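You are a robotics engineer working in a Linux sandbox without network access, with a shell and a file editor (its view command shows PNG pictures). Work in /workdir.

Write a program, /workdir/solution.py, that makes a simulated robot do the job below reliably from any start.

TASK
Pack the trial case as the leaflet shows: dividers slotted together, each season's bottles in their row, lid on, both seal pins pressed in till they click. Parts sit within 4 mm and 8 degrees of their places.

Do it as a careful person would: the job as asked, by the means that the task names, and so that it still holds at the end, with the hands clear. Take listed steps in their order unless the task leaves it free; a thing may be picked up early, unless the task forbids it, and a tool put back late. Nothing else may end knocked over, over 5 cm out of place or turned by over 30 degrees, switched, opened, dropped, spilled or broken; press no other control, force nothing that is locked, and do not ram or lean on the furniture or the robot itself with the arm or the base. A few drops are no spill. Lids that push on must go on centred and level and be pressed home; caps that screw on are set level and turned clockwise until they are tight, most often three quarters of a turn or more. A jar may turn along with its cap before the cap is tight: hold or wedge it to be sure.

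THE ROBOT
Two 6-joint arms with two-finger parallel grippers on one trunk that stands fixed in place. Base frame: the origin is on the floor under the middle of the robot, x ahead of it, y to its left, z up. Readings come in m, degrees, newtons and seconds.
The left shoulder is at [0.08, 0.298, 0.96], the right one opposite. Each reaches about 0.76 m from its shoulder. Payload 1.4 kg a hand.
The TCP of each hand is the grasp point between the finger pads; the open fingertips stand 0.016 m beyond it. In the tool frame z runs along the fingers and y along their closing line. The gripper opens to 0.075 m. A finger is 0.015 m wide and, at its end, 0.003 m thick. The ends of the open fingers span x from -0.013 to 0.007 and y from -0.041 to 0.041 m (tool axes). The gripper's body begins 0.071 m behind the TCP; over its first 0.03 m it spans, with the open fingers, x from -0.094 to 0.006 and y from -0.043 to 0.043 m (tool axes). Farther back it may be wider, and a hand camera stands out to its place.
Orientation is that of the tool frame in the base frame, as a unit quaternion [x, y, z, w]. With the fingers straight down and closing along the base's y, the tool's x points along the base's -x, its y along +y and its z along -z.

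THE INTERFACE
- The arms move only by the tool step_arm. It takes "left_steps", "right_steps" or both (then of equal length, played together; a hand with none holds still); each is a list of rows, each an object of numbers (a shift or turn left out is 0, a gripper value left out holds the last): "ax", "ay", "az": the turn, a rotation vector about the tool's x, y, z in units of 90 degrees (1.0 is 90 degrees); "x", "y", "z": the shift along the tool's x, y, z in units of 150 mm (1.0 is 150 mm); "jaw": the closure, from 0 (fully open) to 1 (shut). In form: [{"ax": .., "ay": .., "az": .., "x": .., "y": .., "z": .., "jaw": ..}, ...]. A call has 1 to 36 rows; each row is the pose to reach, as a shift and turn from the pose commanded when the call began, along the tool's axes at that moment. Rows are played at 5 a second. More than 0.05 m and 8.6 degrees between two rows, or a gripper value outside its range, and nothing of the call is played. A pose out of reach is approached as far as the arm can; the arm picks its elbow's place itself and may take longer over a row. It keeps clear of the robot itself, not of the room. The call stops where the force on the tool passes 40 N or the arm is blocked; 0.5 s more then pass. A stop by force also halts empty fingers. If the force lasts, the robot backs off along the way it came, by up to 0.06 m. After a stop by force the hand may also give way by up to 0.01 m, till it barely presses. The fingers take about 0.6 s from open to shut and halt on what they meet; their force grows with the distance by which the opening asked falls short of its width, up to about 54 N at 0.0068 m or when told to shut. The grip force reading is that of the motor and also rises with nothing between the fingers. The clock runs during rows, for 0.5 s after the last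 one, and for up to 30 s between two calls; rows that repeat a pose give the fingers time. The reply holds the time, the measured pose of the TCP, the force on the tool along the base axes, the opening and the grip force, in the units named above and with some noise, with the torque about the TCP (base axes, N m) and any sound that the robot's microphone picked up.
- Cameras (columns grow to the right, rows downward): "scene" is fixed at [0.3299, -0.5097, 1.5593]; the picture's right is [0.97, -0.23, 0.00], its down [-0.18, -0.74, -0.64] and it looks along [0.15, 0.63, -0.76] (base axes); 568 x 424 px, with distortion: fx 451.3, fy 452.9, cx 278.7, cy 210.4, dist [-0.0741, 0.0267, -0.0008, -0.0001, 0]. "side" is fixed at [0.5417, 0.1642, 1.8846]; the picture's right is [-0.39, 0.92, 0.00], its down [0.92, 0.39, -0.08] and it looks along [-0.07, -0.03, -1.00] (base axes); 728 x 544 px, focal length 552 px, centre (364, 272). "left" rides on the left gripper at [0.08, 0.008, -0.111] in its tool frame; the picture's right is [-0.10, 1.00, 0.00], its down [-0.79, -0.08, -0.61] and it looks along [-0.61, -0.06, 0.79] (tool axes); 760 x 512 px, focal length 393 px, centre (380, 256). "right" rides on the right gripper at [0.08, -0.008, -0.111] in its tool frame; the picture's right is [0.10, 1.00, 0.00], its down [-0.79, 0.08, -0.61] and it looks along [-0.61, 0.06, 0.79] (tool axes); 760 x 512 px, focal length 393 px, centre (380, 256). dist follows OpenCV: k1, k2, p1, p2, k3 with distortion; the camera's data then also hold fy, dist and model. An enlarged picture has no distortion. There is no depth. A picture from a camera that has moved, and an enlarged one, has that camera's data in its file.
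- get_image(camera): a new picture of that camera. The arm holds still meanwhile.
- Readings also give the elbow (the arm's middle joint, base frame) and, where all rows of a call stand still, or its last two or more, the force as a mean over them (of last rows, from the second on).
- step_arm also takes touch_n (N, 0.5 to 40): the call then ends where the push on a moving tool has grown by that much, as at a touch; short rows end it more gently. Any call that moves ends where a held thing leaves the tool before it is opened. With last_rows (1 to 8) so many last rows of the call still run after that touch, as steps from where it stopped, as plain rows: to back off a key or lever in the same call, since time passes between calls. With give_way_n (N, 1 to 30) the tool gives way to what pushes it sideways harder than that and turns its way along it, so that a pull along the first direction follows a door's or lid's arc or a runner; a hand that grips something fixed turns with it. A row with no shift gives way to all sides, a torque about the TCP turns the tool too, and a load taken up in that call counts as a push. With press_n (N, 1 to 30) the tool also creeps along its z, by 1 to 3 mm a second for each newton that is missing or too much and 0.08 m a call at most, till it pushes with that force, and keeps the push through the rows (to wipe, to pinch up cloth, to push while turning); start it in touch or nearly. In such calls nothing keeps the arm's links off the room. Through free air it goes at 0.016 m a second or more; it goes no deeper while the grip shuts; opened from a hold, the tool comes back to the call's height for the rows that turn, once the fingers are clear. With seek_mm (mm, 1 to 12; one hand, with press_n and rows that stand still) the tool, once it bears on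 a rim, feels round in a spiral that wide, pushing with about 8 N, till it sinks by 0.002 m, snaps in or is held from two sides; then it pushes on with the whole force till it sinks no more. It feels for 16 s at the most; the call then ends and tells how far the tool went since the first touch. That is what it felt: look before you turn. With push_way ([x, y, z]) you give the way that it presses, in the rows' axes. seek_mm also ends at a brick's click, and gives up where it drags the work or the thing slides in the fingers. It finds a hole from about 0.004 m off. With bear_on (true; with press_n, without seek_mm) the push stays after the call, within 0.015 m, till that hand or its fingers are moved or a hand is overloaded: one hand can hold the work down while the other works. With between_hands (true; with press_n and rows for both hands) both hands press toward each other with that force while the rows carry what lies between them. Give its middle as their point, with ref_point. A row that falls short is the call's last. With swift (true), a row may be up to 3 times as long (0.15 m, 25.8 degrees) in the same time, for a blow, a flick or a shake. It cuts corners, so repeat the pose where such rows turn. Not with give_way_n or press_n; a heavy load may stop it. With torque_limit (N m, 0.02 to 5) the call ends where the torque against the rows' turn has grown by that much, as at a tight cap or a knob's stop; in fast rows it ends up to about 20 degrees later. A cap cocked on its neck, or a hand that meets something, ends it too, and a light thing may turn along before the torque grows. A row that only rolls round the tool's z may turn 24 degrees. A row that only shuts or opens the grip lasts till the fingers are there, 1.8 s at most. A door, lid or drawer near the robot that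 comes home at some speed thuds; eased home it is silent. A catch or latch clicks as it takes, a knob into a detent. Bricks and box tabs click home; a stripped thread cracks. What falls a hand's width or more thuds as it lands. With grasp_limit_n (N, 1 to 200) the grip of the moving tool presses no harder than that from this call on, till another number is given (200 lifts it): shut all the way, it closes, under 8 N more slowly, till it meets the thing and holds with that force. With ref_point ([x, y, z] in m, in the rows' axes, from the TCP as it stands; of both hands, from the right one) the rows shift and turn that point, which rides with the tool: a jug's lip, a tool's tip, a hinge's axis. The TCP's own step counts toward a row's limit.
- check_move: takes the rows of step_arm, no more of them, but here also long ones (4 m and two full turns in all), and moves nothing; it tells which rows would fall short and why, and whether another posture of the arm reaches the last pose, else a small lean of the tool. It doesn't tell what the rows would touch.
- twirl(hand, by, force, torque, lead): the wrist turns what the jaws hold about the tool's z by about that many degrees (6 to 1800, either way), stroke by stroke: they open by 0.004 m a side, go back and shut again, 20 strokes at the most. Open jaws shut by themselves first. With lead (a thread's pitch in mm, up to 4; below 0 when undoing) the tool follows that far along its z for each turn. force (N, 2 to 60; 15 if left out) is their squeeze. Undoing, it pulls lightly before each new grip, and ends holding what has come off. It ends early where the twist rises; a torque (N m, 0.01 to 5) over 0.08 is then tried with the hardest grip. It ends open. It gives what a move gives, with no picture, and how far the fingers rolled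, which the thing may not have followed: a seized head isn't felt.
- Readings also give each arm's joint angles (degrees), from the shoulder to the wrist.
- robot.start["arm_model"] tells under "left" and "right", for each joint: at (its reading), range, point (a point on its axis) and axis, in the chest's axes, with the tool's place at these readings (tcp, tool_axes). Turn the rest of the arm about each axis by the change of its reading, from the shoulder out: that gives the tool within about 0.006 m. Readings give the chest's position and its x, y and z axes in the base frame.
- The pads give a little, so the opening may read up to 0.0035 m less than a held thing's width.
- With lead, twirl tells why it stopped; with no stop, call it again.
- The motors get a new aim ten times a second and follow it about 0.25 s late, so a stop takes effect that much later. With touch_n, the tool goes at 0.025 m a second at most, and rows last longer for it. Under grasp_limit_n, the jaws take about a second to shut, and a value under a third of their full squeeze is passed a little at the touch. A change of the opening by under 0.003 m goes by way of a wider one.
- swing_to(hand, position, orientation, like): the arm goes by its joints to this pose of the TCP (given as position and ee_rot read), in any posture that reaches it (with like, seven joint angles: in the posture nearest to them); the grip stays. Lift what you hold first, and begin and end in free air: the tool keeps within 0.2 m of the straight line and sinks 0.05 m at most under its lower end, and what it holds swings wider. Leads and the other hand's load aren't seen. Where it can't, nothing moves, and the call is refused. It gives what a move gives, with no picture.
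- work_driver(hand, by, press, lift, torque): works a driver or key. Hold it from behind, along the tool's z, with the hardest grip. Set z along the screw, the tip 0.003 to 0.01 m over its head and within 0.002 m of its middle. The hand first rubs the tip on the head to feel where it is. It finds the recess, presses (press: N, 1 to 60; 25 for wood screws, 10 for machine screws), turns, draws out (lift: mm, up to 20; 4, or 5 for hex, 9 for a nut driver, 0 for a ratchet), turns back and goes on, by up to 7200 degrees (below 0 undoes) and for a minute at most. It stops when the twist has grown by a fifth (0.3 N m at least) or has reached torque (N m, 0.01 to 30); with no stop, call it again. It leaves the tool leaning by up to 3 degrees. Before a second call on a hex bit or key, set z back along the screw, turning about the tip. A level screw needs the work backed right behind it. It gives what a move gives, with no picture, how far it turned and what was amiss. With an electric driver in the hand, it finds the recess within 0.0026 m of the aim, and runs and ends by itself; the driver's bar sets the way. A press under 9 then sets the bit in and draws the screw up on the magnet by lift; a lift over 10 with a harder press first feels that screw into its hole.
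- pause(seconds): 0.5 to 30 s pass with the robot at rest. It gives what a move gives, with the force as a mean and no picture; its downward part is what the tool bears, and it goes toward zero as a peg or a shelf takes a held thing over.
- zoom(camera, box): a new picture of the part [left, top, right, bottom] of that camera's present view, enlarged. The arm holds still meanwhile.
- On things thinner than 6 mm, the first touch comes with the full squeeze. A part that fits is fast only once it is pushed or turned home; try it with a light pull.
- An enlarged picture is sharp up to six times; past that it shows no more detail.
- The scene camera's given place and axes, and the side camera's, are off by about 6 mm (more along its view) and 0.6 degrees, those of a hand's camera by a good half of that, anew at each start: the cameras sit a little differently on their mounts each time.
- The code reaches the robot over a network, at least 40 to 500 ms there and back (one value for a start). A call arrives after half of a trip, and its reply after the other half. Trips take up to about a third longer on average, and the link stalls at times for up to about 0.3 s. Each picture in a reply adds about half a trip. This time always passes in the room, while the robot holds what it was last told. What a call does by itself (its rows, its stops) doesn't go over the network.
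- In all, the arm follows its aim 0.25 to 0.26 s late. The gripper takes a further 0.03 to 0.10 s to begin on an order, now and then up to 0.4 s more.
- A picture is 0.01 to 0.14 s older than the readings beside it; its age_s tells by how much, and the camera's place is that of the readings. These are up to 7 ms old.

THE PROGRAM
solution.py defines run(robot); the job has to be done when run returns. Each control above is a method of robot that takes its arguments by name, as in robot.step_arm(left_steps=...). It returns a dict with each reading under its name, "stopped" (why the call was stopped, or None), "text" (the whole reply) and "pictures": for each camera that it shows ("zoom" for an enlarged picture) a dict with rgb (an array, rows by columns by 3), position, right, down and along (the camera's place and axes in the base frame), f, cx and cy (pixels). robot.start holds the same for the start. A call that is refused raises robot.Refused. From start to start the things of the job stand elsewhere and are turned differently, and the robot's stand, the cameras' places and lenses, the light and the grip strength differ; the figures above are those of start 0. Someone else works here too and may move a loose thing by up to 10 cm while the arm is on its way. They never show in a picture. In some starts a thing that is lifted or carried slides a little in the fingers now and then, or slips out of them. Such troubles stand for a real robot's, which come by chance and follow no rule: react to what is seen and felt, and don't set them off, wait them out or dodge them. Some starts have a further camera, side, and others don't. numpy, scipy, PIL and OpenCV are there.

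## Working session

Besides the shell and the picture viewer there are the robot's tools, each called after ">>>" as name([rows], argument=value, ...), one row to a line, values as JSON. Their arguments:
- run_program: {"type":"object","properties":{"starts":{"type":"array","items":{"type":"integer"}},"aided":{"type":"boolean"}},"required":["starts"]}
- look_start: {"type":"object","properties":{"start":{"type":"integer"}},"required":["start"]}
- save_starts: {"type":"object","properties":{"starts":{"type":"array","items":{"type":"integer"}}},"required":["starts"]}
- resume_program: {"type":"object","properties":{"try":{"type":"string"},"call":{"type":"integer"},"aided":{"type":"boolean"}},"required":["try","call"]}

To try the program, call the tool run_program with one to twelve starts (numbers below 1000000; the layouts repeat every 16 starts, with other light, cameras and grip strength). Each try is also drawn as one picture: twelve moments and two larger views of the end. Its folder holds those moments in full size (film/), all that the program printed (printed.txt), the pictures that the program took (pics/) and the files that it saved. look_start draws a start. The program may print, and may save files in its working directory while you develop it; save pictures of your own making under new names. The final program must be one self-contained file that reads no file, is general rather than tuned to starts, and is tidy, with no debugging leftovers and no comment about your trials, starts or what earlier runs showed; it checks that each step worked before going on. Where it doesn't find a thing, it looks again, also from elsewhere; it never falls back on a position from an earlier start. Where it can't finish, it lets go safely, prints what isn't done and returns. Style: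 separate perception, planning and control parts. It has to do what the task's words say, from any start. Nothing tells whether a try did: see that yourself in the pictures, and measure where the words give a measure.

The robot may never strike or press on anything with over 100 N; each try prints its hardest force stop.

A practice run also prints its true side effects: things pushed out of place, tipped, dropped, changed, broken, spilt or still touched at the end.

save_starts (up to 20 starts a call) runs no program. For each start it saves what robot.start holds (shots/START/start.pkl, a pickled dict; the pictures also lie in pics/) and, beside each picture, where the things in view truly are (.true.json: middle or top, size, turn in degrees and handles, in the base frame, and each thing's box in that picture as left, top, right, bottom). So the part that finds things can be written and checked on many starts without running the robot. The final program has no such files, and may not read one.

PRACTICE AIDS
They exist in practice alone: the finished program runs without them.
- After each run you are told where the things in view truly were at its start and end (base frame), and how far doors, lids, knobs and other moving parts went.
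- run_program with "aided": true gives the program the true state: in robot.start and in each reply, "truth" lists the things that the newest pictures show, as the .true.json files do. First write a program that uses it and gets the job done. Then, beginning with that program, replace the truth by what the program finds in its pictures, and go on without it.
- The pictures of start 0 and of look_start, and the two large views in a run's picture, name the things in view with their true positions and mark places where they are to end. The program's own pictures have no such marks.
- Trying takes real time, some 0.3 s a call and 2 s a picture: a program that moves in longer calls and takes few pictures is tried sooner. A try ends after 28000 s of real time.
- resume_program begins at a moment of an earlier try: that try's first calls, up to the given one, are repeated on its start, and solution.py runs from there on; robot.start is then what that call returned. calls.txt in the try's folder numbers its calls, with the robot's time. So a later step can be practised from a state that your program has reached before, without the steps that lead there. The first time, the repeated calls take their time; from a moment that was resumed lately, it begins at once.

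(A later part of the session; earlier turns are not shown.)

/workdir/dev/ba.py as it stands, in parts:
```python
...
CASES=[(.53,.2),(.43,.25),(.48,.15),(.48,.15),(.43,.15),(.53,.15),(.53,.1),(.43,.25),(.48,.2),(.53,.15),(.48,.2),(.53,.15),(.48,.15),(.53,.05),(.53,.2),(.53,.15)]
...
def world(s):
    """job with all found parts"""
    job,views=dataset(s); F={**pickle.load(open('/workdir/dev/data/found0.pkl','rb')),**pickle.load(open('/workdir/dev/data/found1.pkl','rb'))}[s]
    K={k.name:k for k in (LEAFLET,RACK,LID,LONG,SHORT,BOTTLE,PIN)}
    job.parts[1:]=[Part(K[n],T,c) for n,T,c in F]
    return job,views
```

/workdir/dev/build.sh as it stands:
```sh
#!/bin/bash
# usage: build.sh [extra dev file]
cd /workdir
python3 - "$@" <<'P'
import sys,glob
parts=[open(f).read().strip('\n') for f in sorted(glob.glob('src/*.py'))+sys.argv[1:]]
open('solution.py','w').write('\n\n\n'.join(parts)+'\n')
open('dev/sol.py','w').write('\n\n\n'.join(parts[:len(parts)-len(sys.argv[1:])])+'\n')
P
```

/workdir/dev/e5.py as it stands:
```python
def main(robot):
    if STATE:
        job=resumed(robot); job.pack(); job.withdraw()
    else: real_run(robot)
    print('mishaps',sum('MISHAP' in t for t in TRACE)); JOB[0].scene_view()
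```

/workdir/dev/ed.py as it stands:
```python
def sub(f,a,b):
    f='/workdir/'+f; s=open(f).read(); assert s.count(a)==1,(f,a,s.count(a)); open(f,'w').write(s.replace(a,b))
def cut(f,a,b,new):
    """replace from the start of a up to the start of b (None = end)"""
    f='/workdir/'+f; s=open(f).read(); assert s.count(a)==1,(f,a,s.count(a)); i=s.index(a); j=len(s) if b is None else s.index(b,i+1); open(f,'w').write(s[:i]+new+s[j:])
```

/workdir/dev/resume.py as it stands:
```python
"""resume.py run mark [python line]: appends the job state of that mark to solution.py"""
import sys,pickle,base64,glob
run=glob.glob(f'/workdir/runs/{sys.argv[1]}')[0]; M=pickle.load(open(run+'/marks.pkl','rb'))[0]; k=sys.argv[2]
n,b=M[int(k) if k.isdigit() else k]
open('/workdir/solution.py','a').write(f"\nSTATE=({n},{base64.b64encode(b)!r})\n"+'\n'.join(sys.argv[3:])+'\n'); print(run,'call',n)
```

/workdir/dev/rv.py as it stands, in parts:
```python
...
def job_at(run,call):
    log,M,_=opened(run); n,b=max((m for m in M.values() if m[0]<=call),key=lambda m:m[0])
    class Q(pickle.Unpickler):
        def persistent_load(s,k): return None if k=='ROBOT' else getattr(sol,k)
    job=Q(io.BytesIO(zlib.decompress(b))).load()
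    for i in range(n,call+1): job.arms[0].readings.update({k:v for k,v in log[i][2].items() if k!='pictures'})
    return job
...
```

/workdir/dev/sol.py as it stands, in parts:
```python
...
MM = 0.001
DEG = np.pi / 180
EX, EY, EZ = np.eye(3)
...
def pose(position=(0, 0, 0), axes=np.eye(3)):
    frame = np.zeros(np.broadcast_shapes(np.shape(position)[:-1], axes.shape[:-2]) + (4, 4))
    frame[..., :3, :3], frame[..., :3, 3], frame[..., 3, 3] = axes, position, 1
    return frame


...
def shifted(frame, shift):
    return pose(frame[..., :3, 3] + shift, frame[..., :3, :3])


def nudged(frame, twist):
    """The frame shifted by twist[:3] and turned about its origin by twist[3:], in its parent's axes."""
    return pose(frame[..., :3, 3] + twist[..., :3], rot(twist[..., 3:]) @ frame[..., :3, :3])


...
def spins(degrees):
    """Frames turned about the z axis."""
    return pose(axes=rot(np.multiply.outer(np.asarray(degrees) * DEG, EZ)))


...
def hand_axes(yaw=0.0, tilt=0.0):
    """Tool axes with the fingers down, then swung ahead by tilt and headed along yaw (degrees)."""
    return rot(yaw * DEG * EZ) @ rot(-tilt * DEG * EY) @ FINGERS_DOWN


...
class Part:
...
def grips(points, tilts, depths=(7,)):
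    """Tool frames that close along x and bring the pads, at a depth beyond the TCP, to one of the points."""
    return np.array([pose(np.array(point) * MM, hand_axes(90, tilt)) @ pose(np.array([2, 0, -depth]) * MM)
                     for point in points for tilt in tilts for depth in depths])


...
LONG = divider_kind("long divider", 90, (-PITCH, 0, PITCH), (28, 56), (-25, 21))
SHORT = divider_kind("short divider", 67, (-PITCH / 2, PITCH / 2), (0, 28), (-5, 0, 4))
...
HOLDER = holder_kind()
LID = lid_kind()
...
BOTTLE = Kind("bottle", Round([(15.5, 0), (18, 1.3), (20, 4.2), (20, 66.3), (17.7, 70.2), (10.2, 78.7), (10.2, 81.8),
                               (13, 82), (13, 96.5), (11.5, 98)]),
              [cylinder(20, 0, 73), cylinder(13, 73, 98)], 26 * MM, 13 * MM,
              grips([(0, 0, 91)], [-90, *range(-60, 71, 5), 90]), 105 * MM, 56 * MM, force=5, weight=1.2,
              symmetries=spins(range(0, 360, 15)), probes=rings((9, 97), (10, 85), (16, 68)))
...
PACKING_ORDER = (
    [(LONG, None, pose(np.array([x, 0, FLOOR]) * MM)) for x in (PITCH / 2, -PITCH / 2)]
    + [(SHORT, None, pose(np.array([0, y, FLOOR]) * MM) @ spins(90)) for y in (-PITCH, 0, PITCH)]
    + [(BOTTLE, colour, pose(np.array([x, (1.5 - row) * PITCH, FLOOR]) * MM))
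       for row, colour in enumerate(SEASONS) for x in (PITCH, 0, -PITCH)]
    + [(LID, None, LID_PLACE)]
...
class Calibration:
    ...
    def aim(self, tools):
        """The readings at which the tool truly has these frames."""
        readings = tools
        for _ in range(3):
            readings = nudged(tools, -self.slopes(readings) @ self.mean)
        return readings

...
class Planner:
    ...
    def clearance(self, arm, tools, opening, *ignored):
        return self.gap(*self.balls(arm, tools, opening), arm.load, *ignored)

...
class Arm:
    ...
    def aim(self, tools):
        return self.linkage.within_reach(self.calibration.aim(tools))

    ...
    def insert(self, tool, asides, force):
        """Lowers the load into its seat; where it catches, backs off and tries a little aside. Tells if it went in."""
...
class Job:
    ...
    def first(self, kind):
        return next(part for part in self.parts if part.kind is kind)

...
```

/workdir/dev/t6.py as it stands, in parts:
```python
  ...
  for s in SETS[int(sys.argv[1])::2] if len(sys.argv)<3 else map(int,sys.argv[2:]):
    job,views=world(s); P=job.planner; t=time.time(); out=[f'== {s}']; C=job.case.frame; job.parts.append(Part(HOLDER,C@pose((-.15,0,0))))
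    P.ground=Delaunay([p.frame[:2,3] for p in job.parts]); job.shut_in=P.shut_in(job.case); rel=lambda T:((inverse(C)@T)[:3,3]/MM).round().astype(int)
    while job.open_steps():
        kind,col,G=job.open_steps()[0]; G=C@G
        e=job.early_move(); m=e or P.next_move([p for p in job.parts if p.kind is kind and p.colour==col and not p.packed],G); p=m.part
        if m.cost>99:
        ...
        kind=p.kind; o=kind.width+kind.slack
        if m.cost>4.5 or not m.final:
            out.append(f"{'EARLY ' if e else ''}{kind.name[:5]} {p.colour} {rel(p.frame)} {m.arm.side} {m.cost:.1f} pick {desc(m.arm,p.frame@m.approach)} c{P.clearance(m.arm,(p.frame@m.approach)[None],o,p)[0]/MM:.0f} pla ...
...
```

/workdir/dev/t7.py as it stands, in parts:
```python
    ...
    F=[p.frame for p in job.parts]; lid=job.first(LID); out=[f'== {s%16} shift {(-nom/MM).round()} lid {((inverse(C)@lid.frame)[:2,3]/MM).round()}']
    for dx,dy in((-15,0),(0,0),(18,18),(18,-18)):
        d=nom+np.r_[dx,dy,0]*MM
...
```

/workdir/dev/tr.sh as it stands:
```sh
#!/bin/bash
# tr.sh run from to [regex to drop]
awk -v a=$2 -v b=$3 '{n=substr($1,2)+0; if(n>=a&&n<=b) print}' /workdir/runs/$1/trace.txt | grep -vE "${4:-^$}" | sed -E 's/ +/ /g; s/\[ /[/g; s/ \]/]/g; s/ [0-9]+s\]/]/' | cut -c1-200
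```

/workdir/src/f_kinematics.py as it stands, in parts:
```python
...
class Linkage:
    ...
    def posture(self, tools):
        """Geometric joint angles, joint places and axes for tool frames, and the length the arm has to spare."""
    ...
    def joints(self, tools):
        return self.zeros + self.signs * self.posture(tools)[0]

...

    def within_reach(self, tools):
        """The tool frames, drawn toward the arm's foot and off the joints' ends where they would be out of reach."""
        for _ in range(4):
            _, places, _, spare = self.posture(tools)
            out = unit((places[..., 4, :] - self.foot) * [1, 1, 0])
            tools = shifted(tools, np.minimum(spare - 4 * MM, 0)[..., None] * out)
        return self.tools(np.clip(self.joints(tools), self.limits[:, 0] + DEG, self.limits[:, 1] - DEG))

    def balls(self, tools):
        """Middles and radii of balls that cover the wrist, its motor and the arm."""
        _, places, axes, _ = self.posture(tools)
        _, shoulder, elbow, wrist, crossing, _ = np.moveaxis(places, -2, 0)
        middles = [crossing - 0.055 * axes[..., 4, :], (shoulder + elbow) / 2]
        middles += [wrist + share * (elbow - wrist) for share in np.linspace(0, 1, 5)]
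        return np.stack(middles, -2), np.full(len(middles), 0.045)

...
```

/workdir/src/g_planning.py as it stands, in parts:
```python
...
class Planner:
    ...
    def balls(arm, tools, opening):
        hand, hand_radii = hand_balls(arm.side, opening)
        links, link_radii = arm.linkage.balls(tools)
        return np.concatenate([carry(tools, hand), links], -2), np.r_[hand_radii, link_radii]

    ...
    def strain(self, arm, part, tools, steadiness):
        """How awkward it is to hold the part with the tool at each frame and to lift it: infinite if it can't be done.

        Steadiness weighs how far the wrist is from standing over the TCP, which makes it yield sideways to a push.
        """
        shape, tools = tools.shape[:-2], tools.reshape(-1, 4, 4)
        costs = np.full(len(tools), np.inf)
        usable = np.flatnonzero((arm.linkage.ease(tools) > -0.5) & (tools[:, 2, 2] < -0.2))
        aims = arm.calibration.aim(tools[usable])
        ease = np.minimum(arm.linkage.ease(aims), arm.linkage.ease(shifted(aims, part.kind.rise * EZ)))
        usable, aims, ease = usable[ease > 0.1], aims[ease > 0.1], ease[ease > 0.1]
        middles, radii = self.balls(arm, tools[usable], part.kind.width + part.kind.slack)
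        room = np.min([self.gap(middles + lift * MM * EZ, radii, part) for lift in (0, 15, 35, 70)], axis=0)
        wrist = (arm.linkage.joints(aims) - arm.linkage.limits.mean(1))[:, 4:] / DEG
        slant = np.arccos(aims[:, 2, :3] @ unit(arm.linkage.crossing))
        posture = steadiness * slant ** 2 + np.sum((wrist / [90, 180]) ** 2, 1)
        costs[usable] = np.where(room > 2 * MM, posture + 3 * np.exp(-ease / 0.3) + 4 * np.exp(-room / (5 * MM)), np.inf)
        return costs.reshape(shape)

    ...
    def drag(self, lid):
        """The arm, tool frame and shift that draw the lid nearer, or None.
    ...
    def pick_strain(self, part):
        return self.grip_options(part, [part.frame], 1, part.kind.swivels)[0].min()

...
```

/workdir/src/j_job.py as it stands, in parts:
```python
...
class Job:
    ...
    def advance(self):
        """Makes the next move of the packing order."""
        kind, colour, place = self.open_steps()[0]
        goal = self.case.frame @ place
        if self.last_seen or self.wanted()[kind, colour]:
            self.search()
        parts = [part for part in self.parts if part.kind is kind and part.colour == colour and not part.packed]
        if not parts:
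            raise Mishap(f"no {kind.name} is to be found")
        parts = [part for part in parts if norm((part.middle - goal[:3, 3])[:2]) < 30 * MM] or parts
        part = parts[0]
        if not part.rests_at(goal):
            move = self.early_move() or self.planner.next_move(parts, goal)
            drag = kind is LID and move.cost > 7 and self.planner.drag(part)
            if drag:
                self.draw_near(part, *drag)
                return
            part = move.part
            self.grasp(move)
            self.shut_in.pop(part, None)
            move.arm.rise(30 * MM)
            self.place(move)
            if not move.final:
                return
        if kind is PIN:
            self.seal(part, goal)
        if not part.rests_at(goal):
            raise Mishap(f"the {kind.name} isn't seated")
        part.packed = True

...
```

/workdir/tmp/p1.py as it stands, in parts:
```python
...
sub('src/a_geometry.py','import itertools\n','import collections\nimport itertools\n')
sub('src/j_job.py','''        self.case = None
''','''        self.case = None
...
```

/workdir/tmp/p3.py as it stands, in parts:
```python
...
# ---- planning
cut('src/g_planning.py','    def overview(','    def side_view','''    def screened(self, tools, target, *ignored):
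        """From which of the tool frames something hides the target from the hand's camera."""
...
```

```bash
cd /workdir && export OMP_NUM_THREADS=1 && python - <<'E'
import sys; sys.path.insert(0,'dev')
from ed import *
cut('src/f_kinematics.py','    def within_reach(self, tools):','    def balls(self, tools):','''    def within_reach(self, tools):
        """The tool frames, drawn in where the arm is too short and leaned where the wrist can't bend far enough."""
        for _ in range(6):
            _, _, axes, spare = self.posture(tools)
            hinge = axes[..., 3, :]
            shift = np.minimum(spare - 4 * MM, 0)[..., None] * np.cross(hinge, EZ)
            lean = np.minimum(self.limits[3, 1] - 2 * DEG - self.joints(tools)[..., 3:4], 0) / 4 * hinge
            tools = nudged(tools, np.concatenate([shift, lean], -1))
        return self.tools(np.clip(self.joints(tools), self.limits[:, 0] + DEG, self.limits[:, 1] - DEG))

''')
sub('src/g_planning.py','''        ease = np.minimum(arm.linkage.ease(aims), arm.linkage.ease(shifted(aims, part.kind.rise * EZ)))
        usable, aims, ease = usable[ease > 0.1], aims[ease > 0.1], ease[ease > 0.1]
''','''        eases = np.array([arm.linkage.ease(shifted(aims, lift * EZ)) for lift in (0, part.kind.mouth, part.kind.rise)])
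        reached = np.all(eases.T > [0.1, 0.12, -0.3], 1)
        usable, aims, ease = usable[reached], aims[reached], eases.min(0)[reached]
''')
sub('src/j_job.py','drag = kind is LID and move.cost > 7 and self.planner.drag(part)','drag = kind is LID and self.planner.pick_strain(part) > 3.4 and self.planner.drag(part)')
sub('dev/t7.py','((-15,0),(0,0),(18,18),(18,-18))','((0,0),(18,8),(32,10))')
E
dev/build.sh >/dev/null; cd dev && (python t7.py 0 > /tmp/a.txt 2>&1 & python t7.py 1 > /tmp/b.txt 2>&1; wait; cat /tmp/a.txt /tmp/b.txt)
```

```text
== 0 shift [ 6.  3. -0.] lid [165. 323.]
  0,0: 6.2 ps 2.6 pl 1.4 l y23 h55 t60 e0.4 > h-90 t60 e1.1 
  18,8: 7.8 ps 3.5 pl 2.7 l y11 h55 t65 e0.2 > h-90 t65 e2.5 ASIDE
  32,10: 13.4 ps 4.7 pl 6.9 l y11 h55 t70 e0.1 > h-90 t70 e2.0 ASIDE
== 2 shift [ 8. -5. -0.] lid [220. 360.]
  0,0: 5.1 ps 2.2 pl 0.5 l y-13 h45 t60 e0.6 > h-91 t60 e1.4 
  18,8: 6.1 ps 2.7 pl 0.6 l y-1 h45 t65 e0.4 > h-91 t65 e1.1 
  32,10: 7.5 ps 3.3 pl 0.8 l y-13 h45 t65 e0.2 > h-91 t65 e1.1 
== 4 shift [26.  4. -0.] lid [210. 415.]
  0,0: 1.5 ps 0.3 pl 0.3 l y-26 h18 t40 e0.9 > h-90 t40 e1.8 
  18,8: 1.9 ps 0.3 pl 0.4 l y-25 h18 t45 e0.9 > h-90 t45 e1.6 
  32,10: 2.3 ps 0.4 pl 0.5 l y-25 h18 t50 e1.0 > h-90 t50 e1.5 
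== 6 shift [-16.  -3.  -0.] lid [165. 352.]
  0,0: 5.3 ps 2.4 pl 1.7 l y23 h-21 t60 e0.7 > h-90 t60 e1.3 
  18,8: 6.4 ps 2.8 pl 2.7 l y23 h-21 t65 e0.6 > h-90 t65 e1.0 
  32,10: 7.6 ps 3.5 pl 3.7 l y23 h-21 t65 e0.3 > h-90 t65 e0.8 
== 9 shift [-6. -5. -0.] lid [234. 371.]
  0,0: 5.5 ps 2.0 pl 1.3 l y-25 h12 t65 e0.5 > h-91 t65 e1.0 
  18,8: 7.8 ps 3.0 pl 2.4 l y-25 h12 t70 e0.3 > h-90 t70 e2.1 ASIDE
  32,10: inf ps inf pl 3.6
== 11 shift [-16.  -2.  -0.] lid [172. 357.]
  0,0: 4.1 ps 1.5 pl 1.4 l y-25 h34 t50 e0.6 > h-90 t50 e1.0 
  18,8: 5.4 ps 1.8 pl 2.5 l y-25 h34 t55 e0.6 > h-90 t55 e0.7 
  32,10: 7.4 ps 2.3 pl 3.8 l y-13 h34 t60 e0.4 > h-90 t60 e0.4 
== 13 shift [ 5. -2. -0.] lid [236. 342.]
  0,0: 3.6 ps 1.0 pl 1.5 l y-25 h24 t60 e0.6 > h-90 t60 e1.4 
  18,8: 4.5 ps 1.5 pl 2.2 l y-25 h24 t65 e0.5 > h-90 t65 e1.1 
  32,10: 5.4 ps 2.1 pl 3.0 l y-25 h9 t65 e0.4 > h-90 t65 e0.9 
== 15 shift [18. -1. -0.] lid [238. 362.]
  0,0: 5.3 ps 1.7 pl 1.3 l y-25 h11 t65 e0.5 > h-90 t65 e1.1 
  18,8: 8.3 ps 2.5 pl 2.1 l y-25 h11 t65 e0.1 > h-90 t65 e0.7 
  32,10: inf ps inf pl 3.2
== 1 shift [-11.   8.  -0.] lid [196. 407.]
  0,0: 2.7 ps 0.6 pl 0.3 l y-25 h44 t45 e0.7 > h-89 t45 e0.7 
  18,8: 3.6 ps 0.8 pl 0.3 l y-25 h44 t50 e0.6 > h-89 t50 e0.4 
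  32,10: 4.5 ps 0.9 pl 0.4 l y-25 h44 t50 e0.4 > h-89 t50 e0.4 
== 3 shift [-12.   2.  -0.] lid [209. 307.]
  0,0: 1.8 ps 0.5 pl 0.3 l y-25 h15 t45 e1.0 > h-90 t45 e1.8 
  18,8: 2.3 ps 0.6 pl 0.5 l y-25 h15 t50 e1.0 > h-90 t50 e1.6 
  32,10: 2.6 ps 0.7 pl 0.7 l y-25 h15 t50 e0.7 > h-90 t50 e1.4 
== 5 shift [ 4.  1. -0.] lid [207. 345.]
  0,0: 4.2 ps 1.3 pl 1.3 l y-25 h29 t55 e0.5 > h-90 t55 e1.1 
  18,8: 5.8 ps 1.7 pl 2.3 l y-13 h29 t65 e0.5 > h-90 t65 e0.7 
  32,10: 8.6 ps 2.2 pl 3.5 l y-13 h29 t65 e0.2 > h-90 t65 e0.4 
== 8 shift [ 1.  3. -0.] lid [170. 376.]
  0,0: 5.3 ps 2.3 pl 0.5 l y23 h-10 t60 e0.7 > h-90 t60 e1.3 
  18,8: 6.5 ps 2.7 pl 0.7 l y23 h-10 t60 e0.3 > h-90 t60 e1.2 
  32,10: 7.5 ps 3.3 pl 0.9 l y23 h-10 t65 e0.3 > h-90 t65 e1.0 
== 10 shift [ 5. -6. -0.] lid [231. 353.]
  0,0: 6.1 ps 2.5 pl 0.5 l y11 h-2 t65 e0.4 > h-90 t65 e0.8 
  18,8: 5.6 ps 3.4 pl 0.6 l y-25 h-2 t65 e0.2 > h-90 t65 e2.3 ASIDE
  32,10: 6.7 ps 4.5 pl 0.9 l y-25 h-2 t70 e0.1 > h-90 t70 e2.0 ASIDE
== 12 shift [-21.  -9.  -0.] lid [195. 303.]
  0,0: 1.8 ps 0.6 pl 0.4 l y-25 h37 t45 e1.0 > h-90 t45 e1.5 
  18,8: 2.3 ps 0.8 pl 0.5 l y-25 h37 t50 e1.0 > h-90 t50 e1.3 
  32,10: 2.7 ps 0.9 pl 0.7 l y-25 h37 t50 e0.7 > h-90 t50 e1.3 
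== 14 shift [13. -3. -0.] lid [220. 364.]
  0,0: inf ps inf pl 1.6
  18,8: inf ps inf pl 3.3
  32,10: inf ps inf pl 9.5
```

```bash
cd /workdir && export OMP_NUM_THREADS=1 && python - <<'E'
import sys; sys.path.insert(0,'dev')
from ed import *
sub('dev/t6.py',"job,views=world(s); P=job.planner; t=time.time();","job,views=world(s); P=job.planner; t=time.time()\n    if 'DX' in os.environ:\n        d=np.r_[CASES[s%16],0]-job.case.frame[:3,3]*[1,1,0]+np.r_[float(os.environ['DX']),float(os.environ.get('DY',0)),0]*MM\n        for p in job.parts: p.frame=shifted(p.frame,d)\n    pass;")
sub('dev/t6.py',"import sys","import sys,os")
sub('dev/t6.py',"if m.cost>4.5 or not m.final:","if m.cost>float(os.environ.get('TH',6)):")
E
cd dev; (DX=28 python t6.py 0 > /tmp/a.txt 2>&1 & DX=28 python t6.py 1 > /tmp/b.txt 2>&1; wait; cat /tmp/a.txt /tmp/b.txt)
```

```text
== 0 seal l 3.9 h105 t-5 e0.8 c9 seal r 4.5 h30 t45 e1.2 c5
FAIL long divider [-41 291   6] [0. 0. 1.] 0.5123198547477223
lid None [165 323   0] left 10.3 pick h55 t70 e0.2 c11 place h-90 t70 e2.4 c11 [-180 -369    0] 28s
== 18 seal l 2.5 h89 t-0 e1.4 c9 seal r 3.5 h59 t35 e1.5 c5
lid None [220 360   0] left 7.1 pick h45 t65 e0.3 c25 place h-91 t65 e1.1 c13  24s
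== 20 seal l 2.3 h75 t-0 e1.6 c9 seal r 2.9 h90 t25 e1.7 c6 31s
== 22 seal l 3.8 h105 t-5 e0.6 c9
FAIL long divider [-36 291   6] [0. 0. 1.] 0.47268331390449175
lid None [165 352   0] left 7.2 pick h-21 t65 e0.5 c25 place h-90 t65 e0.8 c13 
FAIL pin [114  13   0] [0. 0. 1.] inf 94s
== 9 seal l 3.8 h104 t-10 e0.7 c8 seal r 4.3 h29 t45 e1.4 c5
FAIL long divider [-38 295   6] [0. 0. 1.] 0.5384689246400345
lid None [234 371   0] left 9.4 pick h12 t70 e0.1 c11 place h-90 t70 e2.1 c11 [-155 -301    0]
pin orange [-146  146    8] left 8.6 pick h92 t5 e1.1 c6 place h-45 t5 e0.9 c6 [-141 -197    8] 109s
== 27 seal l 3.7 h105 t-5 e0.9 c9 seal r 4.4 h30 t45 e1.4 c5
FAIL long divider [-38 292   6] [0. 0. 1.] 0.473686156628224
lid None [172 357   0] left 6.8 pick h34 t60 e0.4 c20 place h-90 t60 e0.6 c13  42s
== 13 seal l 3.6 h-60 t35 e1.7 c5 seal r 3.7 h60 t35 e1.2 c5
FAIL long divider [-40 292   6] [0. 0. 1.] 0.4440783602821726 18s
== 31 seal l 3.7 h105 t-10 e1.0 c8 seal r 3.9 h45 t40 e1.5 c5
lid None [238 362   0] left 8.4 pick h11 t70 e0.2 c11 place h-90 t70 e2.0 c11 [-159 -300    0] 59s
== 1 seal l 1.9 h76 t0 e1.9 c9 seal l 2.0 h-89 t5 e1.5 c8 43s
== 19 seal l 2.2 h75 t0 e1.3 c9 seal r 3.7 h60 t35 e1.2 c5 21s
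== 5 seal l 3.5 h105 t-5 e0.9 c9 seal r 4.1 h45 t40 e1.1 c5
FAIL long divider [-38 294   6] [0. 0. 1.] 0.44203677884064874
lid None [207 345   0] left 7.2 pick h29 t65 e0.3 c25 place h-90 t65 e0.6 c11 
pin orange [ -51 -357    8] right 8.3 pick h25 t5 e1.4 c6 place h-45 t5 e2.2 c6 [-124 -275    8] 96s
== 24 seal l 2.5 h90 t5 e1.4 c8 seal r 3.9 h45 t40 e1.4 c5
lid None [170 376   0] left 7.0 pick h-10 t65 e0.5 c25 place h-90 t65 e1.0 c11  29s
== 26 seal l 2.3 h90 t-0 e1.4 c9 seal r 4.0 h45 t40 e1.6 c5
lid None [231 353   0] left 6.5 pick h-2 t70 e0.3 c11 place h-90 t70 e2.1 c11 [-147 -311    0] 34s
== 28 seal l 2.1 h90 t0 e1.5 c9 seal r 3.9 h60 t35 e1.1 c5 49s
== 30 seal l 3.9 h-60 t35 e1.4 c5 seal r 4.5 h30 t45 e1.2 c5
FAIL long divider [-39 291   6] [0. 0. 1.] 0.5396574295314702
FAIL lid [220 364   0] [0. 0. 1.] inf 31s
```

```bash
cd /workdir/dev && export OMP_NUM_THREADS=1 && cat rv.py && ls ../runs && cat > /tmp/q.py <<'E'
import sys,glob; sys.path.insert(0,'/workdir/dev')
from ba import *
from rv import *
for d in sorted(glob.glob('/workdir/runs/01[0-4]*')):
    try:
        n=d.split('/')[-1]; j=job_at(n,1); s=int(n.split('start')[1])
        T=pose(j.case.frame[:3,3]+[0,0,.1],hand_axes(-90,40)); a=j.arms[0]; A=a.calibration.aim(T); N=pose(np.r_[CASES[s%16],.84],hand_axes(-90,40))
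        print(n,((j.case.frame[:2,3]-CASES[s%16])/MM).round(),'spare diff',round((a.linkage.posture(A)[3]-a.linkage.posture(N)[3])/MM),((a.linkage.joints(A)-a.linkage.joints(N))[3]/DEG).round())
    except Exception as e: print(d,str(e)[:50])
E
python /tmp/q.py
```

```text
"""rebuilds views of a run from its marks: job_at(run,call), view_at(run,call)"""
from ba import *
import sol, io, zlib, types, functools, re
np.set_printoptions(precision=1,suppress=True,linewidth=220)
@functools.cache
def opened(run):
    run=glob.glob('/workdir/runs/'+run)[0]; return load(run),pickle.load(open(run+'/marks.pkl','rb'))[0],open(run+'/trace.txt').read()
def job_at(run,call):
    log,M,_=opened(run); n,b=max((m for m in M.values() if m[0]<=call),key=lambda m:m[0])
    class Q(pickle.Unpickler):
        def persistent_load(s,k): return None if k=='ROBOT' else getattr(sol,k)
    job=Q(io.BytesIO(zlib.decompress(b))).load()
    for i in range(n,call+1): job.arms[0].readings.update({k:v for k,v in log[i][2].items() if k!='pictures'})
    return job
def view_at(run,call,job=None):
    log=opened(run)[0]; job=job or job_at(run,call); (cam,p),=log[call][2]['pictures'].items()
    for i in range(max(call-4,0),call+1): job.arms[0].readings.update({k:v for k,v in log[i][2].items() if k!='pictures'})
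    arm=job.arms[cam=='right']; v=View(rgb(p)); v.reading,v.opening=arm.reading,arm.opening; return job,arm,arm.placed(v)
def calls(run,pat): return [int(m[1]) for m in re.finditer(r'\[(\d+) \d+s\] '+pat,opened(run)[2])]
002_start14
003_start0
005_start0
005_start1
005_start2
006_start2
007_start2
008_start0
008_start1
008_start13
008_start9
009_start18
009_start19
009_start20
009_start22
009_start23
009_start24
009_start26
009_start27
009_start28
009_start30
009_start31
009_start5
010_start0
010_start12
010_start4
011_start4
012_start4
013_start0
013_start1
013_start2
013_start4
013_start6
013_start8
014_start10
014_start14
014_start15
014_start3
014_start5
014_start9
015_start5
015_start8
016_start5
017_start14
018_start14
019_start14
020_start14
/workdir/runs/010_start0 max() iterable argument is empty
/workdir/runs/010_start12 max() iterable argument is empty
/workdir/runs/010_start4 max() iterable argument is empty
/workdir/runs/011_start4 max() iterable argument is empty
/workdir/runs/012_start4 max() iterable argument is empty
/workdir/runs/013_start0 max() iterable argument is empty
/workdir/runs/013_start1 max() iterable argument is empty
/workdir/runs/013_start2 max() iterable argument is empty
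/workdir/runs/013_start4 max() iterable argument is empty
/workdir/runs/013_start6 max() iterable argument is empty
/workdir/runs/013_start8 max() iterable argument is empty
/workdir/runs/014_start10 max() iterable argument is empty
/workdir/runs/014_start14 max() iterable argument is empty
/workdir/runs/014_start15 max() iterable argument is empty
/workdir/runs/014_start3 max() iterable argument is empty
/workdir/runs/014_start5 max() iterable argument is empty
/workdir/runs/014_start9 max() iterable argument is empty
```

```bash
cd /workdir/dev && export OMP_NUM_THREADS=1 && sed -i 's/job_at(n,1)/job_at(n,100)/' /tmp/q.py && python /tmp/q.py
```

```text
010_start0 [7. 3.] spare diff -7 3.0
010_start12 [-20.  -9.] spare diff 15 -7.0
010_start4 [27.  5.] spare diff -26 11.0
/workdir/runs/011_start4 max() iterable argument is empty
/workdir/runs/012_start4 max() iterable argument is empty
013_start0 [6. 3.] spare diff -6 3.0
013_start1 [-10.   9.] spare diff 4 -1.0
013_start2 [ 6. -8.] spare diff -6 3.0
013_start4 [27.  5.] spare diff -26 11.0
013_start6 [-11.   4.] spare diff 10 -5.0
013_start8 [2. 5.] spare diff -4 2.0
014_start10 [ 5. -5.] spare diff -7 3.0
014_start14 [15. -0.] spare diff -16 7.0
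014_start15 [ 17. -10.] spare diff -18 8.0
014_start3 [-13.   0.] spare diff 9 -4.0
014_start5 [4. 2.] spare diff -3 1.0
014_start9 [-6. -2.] spare diff 7 -3.0
```

```bash
cd /workdir/dev && export OMP_NUM_THREADS=1 && cat > /tmp/q.py <<'E'
import sys; sys.path.insert(0,'/workdir/dev')
from ba import *
for s,cy in ((30,.2),(31,.15)):
  job,views=world(s); P=job.planner; C=job.case.frame; job.parts.append(Part(HOLDER,C@pose((-.15,0,0))))
  job.parts[:]=[p for p in job.parts if p.kind not in (BOTTLE,SHORT)]
  d=np.r_[.558,cy,0]-C[:3,3]*[1,1,0]
  for p in job.parts: p.frame=shifted(p.frame,d)
  G=job.case.frame@PACKING_ORDER[0][2]; lid=job.first(LONG); lid.frame=G
  for a,h in zip(job.arms,(-90,90)):
        for t in (range(20,61,10) if h<0 else (60,70,80)):
            o=[]
            for y in (-70,-25,21,70):
                T=G@spins(h-90)@grips([(0,y,46)],[t])[0]; A=a.calibration.aim(T); B=shifted(A,66*MM*EZ)
                o.append(f"e {a.linkage.ease(A):.1f}/{a.linkage.ease(B):.1f} sp {a.linkage.posture(B)[3]/MM:.0f} q {a.linkage.joints(B)[3]/DEG:.0f} c {P.clearance(a,T[None],.017,lid)[0]/MM:.0f}")
            print(h,t,' | '.join(o))
E
python /tmp/q.py
```

```text
-90 20 e 0.2/-0.4 sp -6 q 96 c 6 | e 0.2/-0.3 sp -7 q 94 c 26 | e 0.1/-0.2 sp -11 q 92 c 26 | e -0.1/-0.4 sp -19 q 90 c 6
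-90 30 e 0.1/-0.4 sp -7 q 97 c 4 | e 0.2/-0.3 sp -4 q 94 c 25 | e 0.2/-0.1 sp -4 q 91 c 25 | e 0.1/-0.2 sp -8 q 88 c 10
-90 40 e 0.0/-0.5 sp -10 q 98 c 1 | e 0.2/-0.3 sp -3 q 95 c 22 | e 0.3/0.0 sp 1 q 87 c 21 | e 0.3/0.0 sp 1 q 82 c 7
-90 50 e -0.3/-0.7 sp -16 q 102 c -1 | e 0.1/-0.4 sp -5 q 96 c 16 | e 0.3/0.1 sp 4 q 84 c -2 | e 0.4/0.2 sp 8 q 74 c -19
-90 60 e -0.6/-1.0 sp -26 q 107 c 0 | e -0.2/-0.6 sp -10 q 100 c 12 | e 0.2/0.1 sp 3 q 86 c -5 | e 0.4/0.3 sp 14 q 69 c -19
90 60 e -0.1/-0.3 sp -13 q 44 c 0 | e -0.6/-0.7 sp -34 q 40 c 12 | e -1.1/-1.2 sp -58 q 37 c -5 | e -1.6/-1.7 sp -87 q 35 c -19
90 70 e 0.2/0.2 sp 10 q 17 c -9 | e -0.2/-0.2 sp -10 q 25 c -9 | e -0.7/-0.7 sp -34 q 22 c -9 | e -1.2/-1.3 sp -63 q 19 c -21
90 80 e 0.5/0.6 sp 28 q -13 c -35 | e 0.0/0.1 sp 7 q -6 c -35 | e -0.4/-0.3 sp -17 q 2 c -35 | e -1.0/-0.9 sp -46 q 1 c -35
-90 20 e 0.2/-0.3 sp -5 q 94 c 6 | e 0.1/-0.2 sp -10 q 92 c 26 | e -0.1/-0.4 sp -19 q 90 c 26 | e -0.4/-0.6 sp -32 q 88 c 6
-90 30 e 0.3/-0.3 sp -1 q 94 c 4 | e 0.2/-0.1 sp -2 q 91 c 25 | e 0.1/-0.1 sp -7 q 88 c 25 | e -0.1/-0.3 sp -16 q 85 c 10
-90 40 e 0.3/-0.2 sp 0 q 92 c 1 | e 0.3/0.1 sp 3 q 83 c 22 | e 0.3/0.1 sp 3 q 80 c 21 | e 0.2/-0.1 sp -3 q 82 c 7
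-90 50 e 0.2/-0.4 sp -0 q 96 c -1 | e 0.4/0.1 sp 7 q 80 c 15 | e 0.4/0.2 sp 11 q 72 c -2 | e 0.4/0.2 sp 10 q 67 c -19
-90 60 e 0.1/-0.5 sp -5 q 99 c 0 | e 0.3/0.2 sp 8 q 81 c 12 | e 0.5/0.3 sp 17 q 67 c -5 | e 0.6/0.4 sp 22 q 56 c -19
90 60 e 0.3/0.2 sp 9 q 37 c 0 | e -0.0/-0.1 sp -7 q 44 c 12 | e -0.5/-0.6 sp -28 q 40 c -5 | e -1.0/-1.1 sp -54 q 37 c -19
90 70 e 0.7/0.6 sp 32 q 13 c -9 | e 0.3/0.3 sp 16 q 14 c -9 | e -0.1/-0.1 sp -4 q 25 c -9 | e -0.6/-0.6 sp -30 q 22 c -21
90 80 e 0.9/1.0 sp 52 q -16 c -35 | e 0.6/0.7 sp 34 q -14 c -35 | e 0.2/0.3 sp 13 q -9 c -35 | e -0.3/-0.2 sp -12 q 3 c -35
```

```bash
cd /workdir && export OMP_NUM_THREADS=1 && python - <<'E'
import sys; sys.path.insert(0,'dev')
from ed import *
cut('src/f_kinematics.py','    def within_reach(self, tools):','    def balls(self, tools):','''    def within_reach(self, tools):
        """The tool frames, leaned outward a little and then drawn in where they would be out of reach."""
        _, _, axes, spare = self.posture(tools)
        hinge = axes[..., 3, :]
        shift, lean = 0, np.clip((spare[..., None] - 4 * MM) / 0.22, -3 * DEG, 0)
        for _ in range(7):
            tools = nudged(tools, np.concatenate([shift * np.cross(hinge, EZ), lean * hinge], -1))
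            shift = np.minimum(self.posture(tools)[3][..., None] - 4 * MM, 0)
            lean = np.minimum(self.limits[3, 1] - 2 * DEG - self.joints(tools)[..., 3:4], 0) / 4
        return self.tools(np.clip(self.joints(tools), self.limits[:, 0] + DEG, self.limits[:, 1] - DEG))

''')
sub('src/g_planning.py','[0.1, 0.12, -0.3]','[0.1, -0.1, -0.35]')
E
dev/build.sh >/dev/null; cd dev; (DX=28 TH=8 python t6.py 0 > /tmp/a.txt 2>&1 & DX=28 TH=8 python t6.py 1 > /tmp/b.txt 2>&1; wait; cat /tmp/a.txt /tmp/b.txt | sed 's/ seal.*//')
```

```text
== 0
lid None [165 323   0] left 10.3 pick h55 t70 e0.2 c11 place h-90 t70 e2.4 c11 [-180 -369    0] 22s
== 18
== 20
== 22
FAIL pin [114  13   0] [0. 0. 1.] inf 66s
== 9
lid None [234 371   0] left 9.4 pick h12 t70 e0.1 c11 place h-90 t70 e2.1 c11 [-155 -301    0]
pin orange [-146  146    8] left 8.6 pick h92 t5 e1.1 c6 place h-45 t5 e0.9 c6 [-141 -197    8] 76s
== 27
== 13
== 31
lid None [238 362   0] left 8.4 pick h11 t70 e0.2 c11 place h-90 t70 e2.0 c11 [-159 -300    0] 67s
== 1
== 19
== 5
pin orange [ -51 -357    8] right 8.3 pick h25 t5 e1.4 c6 place h-45 t5 e2.2 c6 [-124 -275    8] 69s
== 24
== 26
== 28
== 30
FAIL lid [220 364   0] [0. 0. 1.] inf 29s
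```

```bash
cd /workdir && dev/build.sh dev/rec.py dev/e5.py && python dev/resume.py 014_start14 18
```

```text
/workdir/runs/014_start14 call 483
```

>>> resume_program(try="014_start14", call=483)

```text
start 14: the program ran to its end; ended at 1370 s after 187 calls; force stops 0; side effects: none; picture: runs/021_start14/film.png
truly, at the start (base frame, m): long divider middle [0.493, 0.49, 0.774], turned -90.0 degrees; long divider middle [0.529, 0.49, 0.774], turned -90.0 degrees; short divider middle [0.385, 0.49, 0.774], turned -90.0 degrees; short divider middle [0.421, 0.49, 0.774], turned -90.0 degrees; short divider middle [0.457, 0.49, 0.774], turned -90.0 degrees; spring feed bottle middle [0.477, -0.357, 0.789], turned 108.0 degrees; spring feed bottle middle [0.489, -0.002, 0.789], turned -140.0 degrees; spring feed bottle middle [0.378, 0.381, 0.789], turned 65.0 degrees; summer feed bottle middle [0.499, -0.165, 0.789], turned 168.0 degrees; summer feed bottle middle [0.402, -0.23, 0.789], turned -157.0 degrees; summer feed bottle middle [0.662, -0.154, 0.789], turned 78.0 degrees; autumn feed bottle middle [0.485, -0.077, 0.789], turned 43.0 degrees; autumn feed bottle middle [0.576, -0.276, 0.789], turned -108.0 degrees; autumn feed bottle middle [0.374, 0.049, 0.789], turned 131.0 degrees; winter feed bottle middle [0.637, 0.006, 0.789], turned -53.0 degrees; winter feed bottle middle [0.371, -0.061, 0.789], turned -99.0 degrees
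truly, at the end (base frame, m): long divider middle [0.554, 0.201, 0.772], turned 90.0 degrees; long divider middle [0.508, 0.201, 0.772], turned 90.0 degrees; short divider middle [0.531, 0.154, 0.772], turned 180.0 degrees; short divider middle [0.532, 0.201, 0.772], turned 180.0 degrees; short divider middle [0.532, 0.247, 0.772], turned 180.0 degrees; spring feed bottle middle [0.487, 0.27, 0.793], turned -177.0 degrees; spring feed bottle middle [0.533, 0.269, 0.793], turned -124.0 degrees; spring feed bottle middle [0.578, 0.268, 0.793], turned 50.0 degrees; summer feed bottle middle [0.533, 0.224, 0.793], turned -87.0 degrees; summer feed bottle middle [0.578, 0.223, 0.793], turned -67.0 degrees; summer feed bottle middle [0.486, 0.225, 0.793], turned 108.0 degrees; autumn feed bottle middle [0.533, 0.178, 0.793], turned 133.0 degrees; autumn feed bottle middle [0.485, 0.177, 0.793], turned -63.0 degrees; autumn feed bottle middle [0.578, 0.176, 0.793], turned 176.0 degrees; winter feed bottle middle [0.485, 0.131, 0.793], turned -37.0 degrees; winter feed bottle middle [0.578, 0.131, 0.793], turned -54.0 degrees
mishaps 0
```

```bash
cd /workdir && dev/tr.sh 021_start14 0 9999 " go |cam |fit |MARK|colour|fingers|rock|press" | cut -c1-150
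```

```text
[489] LOWER 3.08 push 2.6
[489] SLIDE h-44 t57 [178.4 252.7 43.3]
[491] SLID [-72.4 -19.4 0.] [113.2 234.9 43.4]
[512] outline lid [725.7 538.3 740.] [0. 0. 7.2] [-0. -0. 0. 0. 0. 0.] sup 0.92 n 743
[521] LOWER 0.81 push 3.2
[521] SLIDE h-54 t59 [110.6 239.3 41.1]
[523] SLID [-72.4 -19.4 0.] [44.7 221.7 41.5]
[528] outline lid [677.8 509.6 740.] [0. 0. 175.] [-0. -0. 0. 0. 0. 0.] sup 0.88 n 582
[528] PICK lid None left 5.46 [134.7 308.9 0.] h40 t55 -> [0. 0. 53.8] h-90 t55 
[530] SIGHT grasp lid [136.5 309.4 -2. 0.1 -0.2 174.7]
[538] SIGHT measure_hold lid [-1.3 -0.5 129.2 -1.9 -4.1 -178.8]
[546] LOWER 8.78 push 4.9
[554] LOWER 1.03 push 3.3
[559] SIGHT place lid [-2.1 -1.7 53. -0.5 0.7 179.9]
[559] PICK pin orange left 2.1 [-107.9 -74.1 -0.] h0 t35 -> [0. 122.1 47.5] h-60 t35 
[563] SIGHT grasp pin [-110.2 -73.7 0.9 0.1 -0.1 -0.2]
[573] SIGHT measure_hold pin [1.1 122.7 116.4 -0.7 1. -149.7]
[578] LOWER 5.69 push 3.1
[584] LOWER 2.62 push 3.4
[589] SIGHT measure_hold pin [-0.4 124.5 51. -0.1 1.4 -149.8]
[596] SIGHT place pin [-0.9 124.4 51.4 0.1 1.8 -149.7]
[596] PICK pin orange left 2.66 [-0.9 124.4 51.4] h-59 t39 -> [0. 122.1 47.5] h-45 t40 
[599] SIGHT grasp pin [-0.9 125.4 51.9 0.1 1.8 -149.7]
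[606] SOUND snap
[611] SIGHT seal pin [-0.9 123.9 45.7 -0.7 2.1 -150.]
[611] PICK pin orange right 2.9 [16. -299.9 0.] h15 t40 -> [0. -122. 47.5] h45 t40 
[614] SIGHT grasp pin [15.9 -299.4 -0.8 -0. -0. -0.2]
[624] SIGHT measure_hold pin [0.3 -123.1 119.6 0.1 0. -45.3]
[634] LOWER 4.57 push 3.9
[641] LOWER 4.28 push 3.2
[646] SIGHT measure_hold pin [-0.2 -122.7 52.2 -0.5 -0.5 -45.]
[653] SIGHT place pin [0.2 -122.1 52.2 -0.3 0.1 -45.1]
[653] PICK pin orange right 3.7 [0.2 -122.1 52.2] h60 t45 -> [0. -122. 47.5] h45 t45 
[656] SIGHT grasp pin [-0.7 -124. 53.3 -0.4 0. -45.1]
[662] SOUND snap
[667] SIGHT seal pin [-0.8 -124. 45.6 -1.3 0.5 -30.]
[670] real 585.47 cpu 61.76
```

View /workdir/runs/021_start14/film.png

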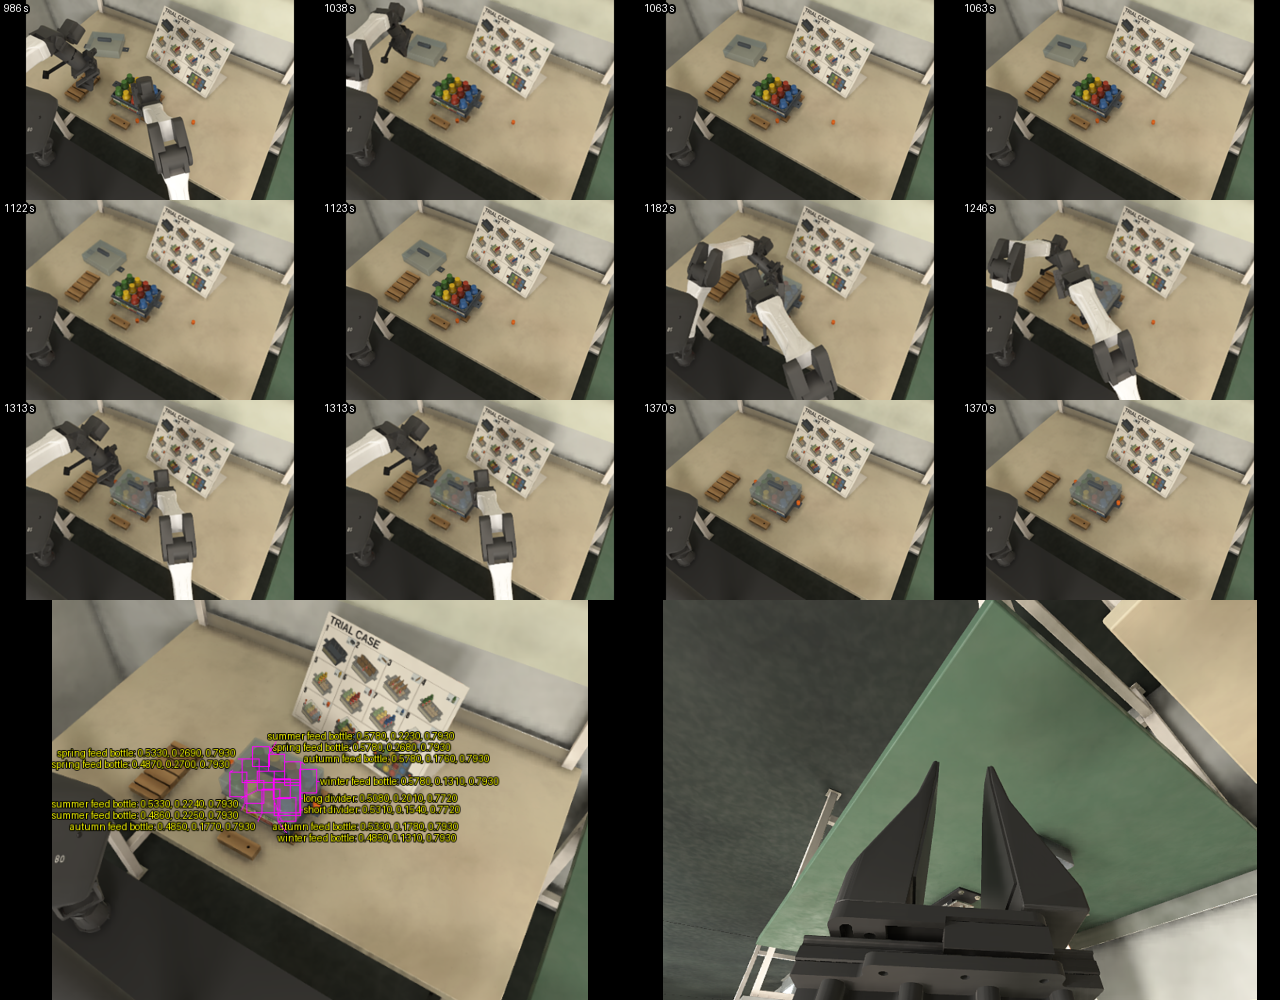

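```bash
cd /workdir && dev/build.sh dev/rec.py dev/e5.py
```

```text
(no output)
```

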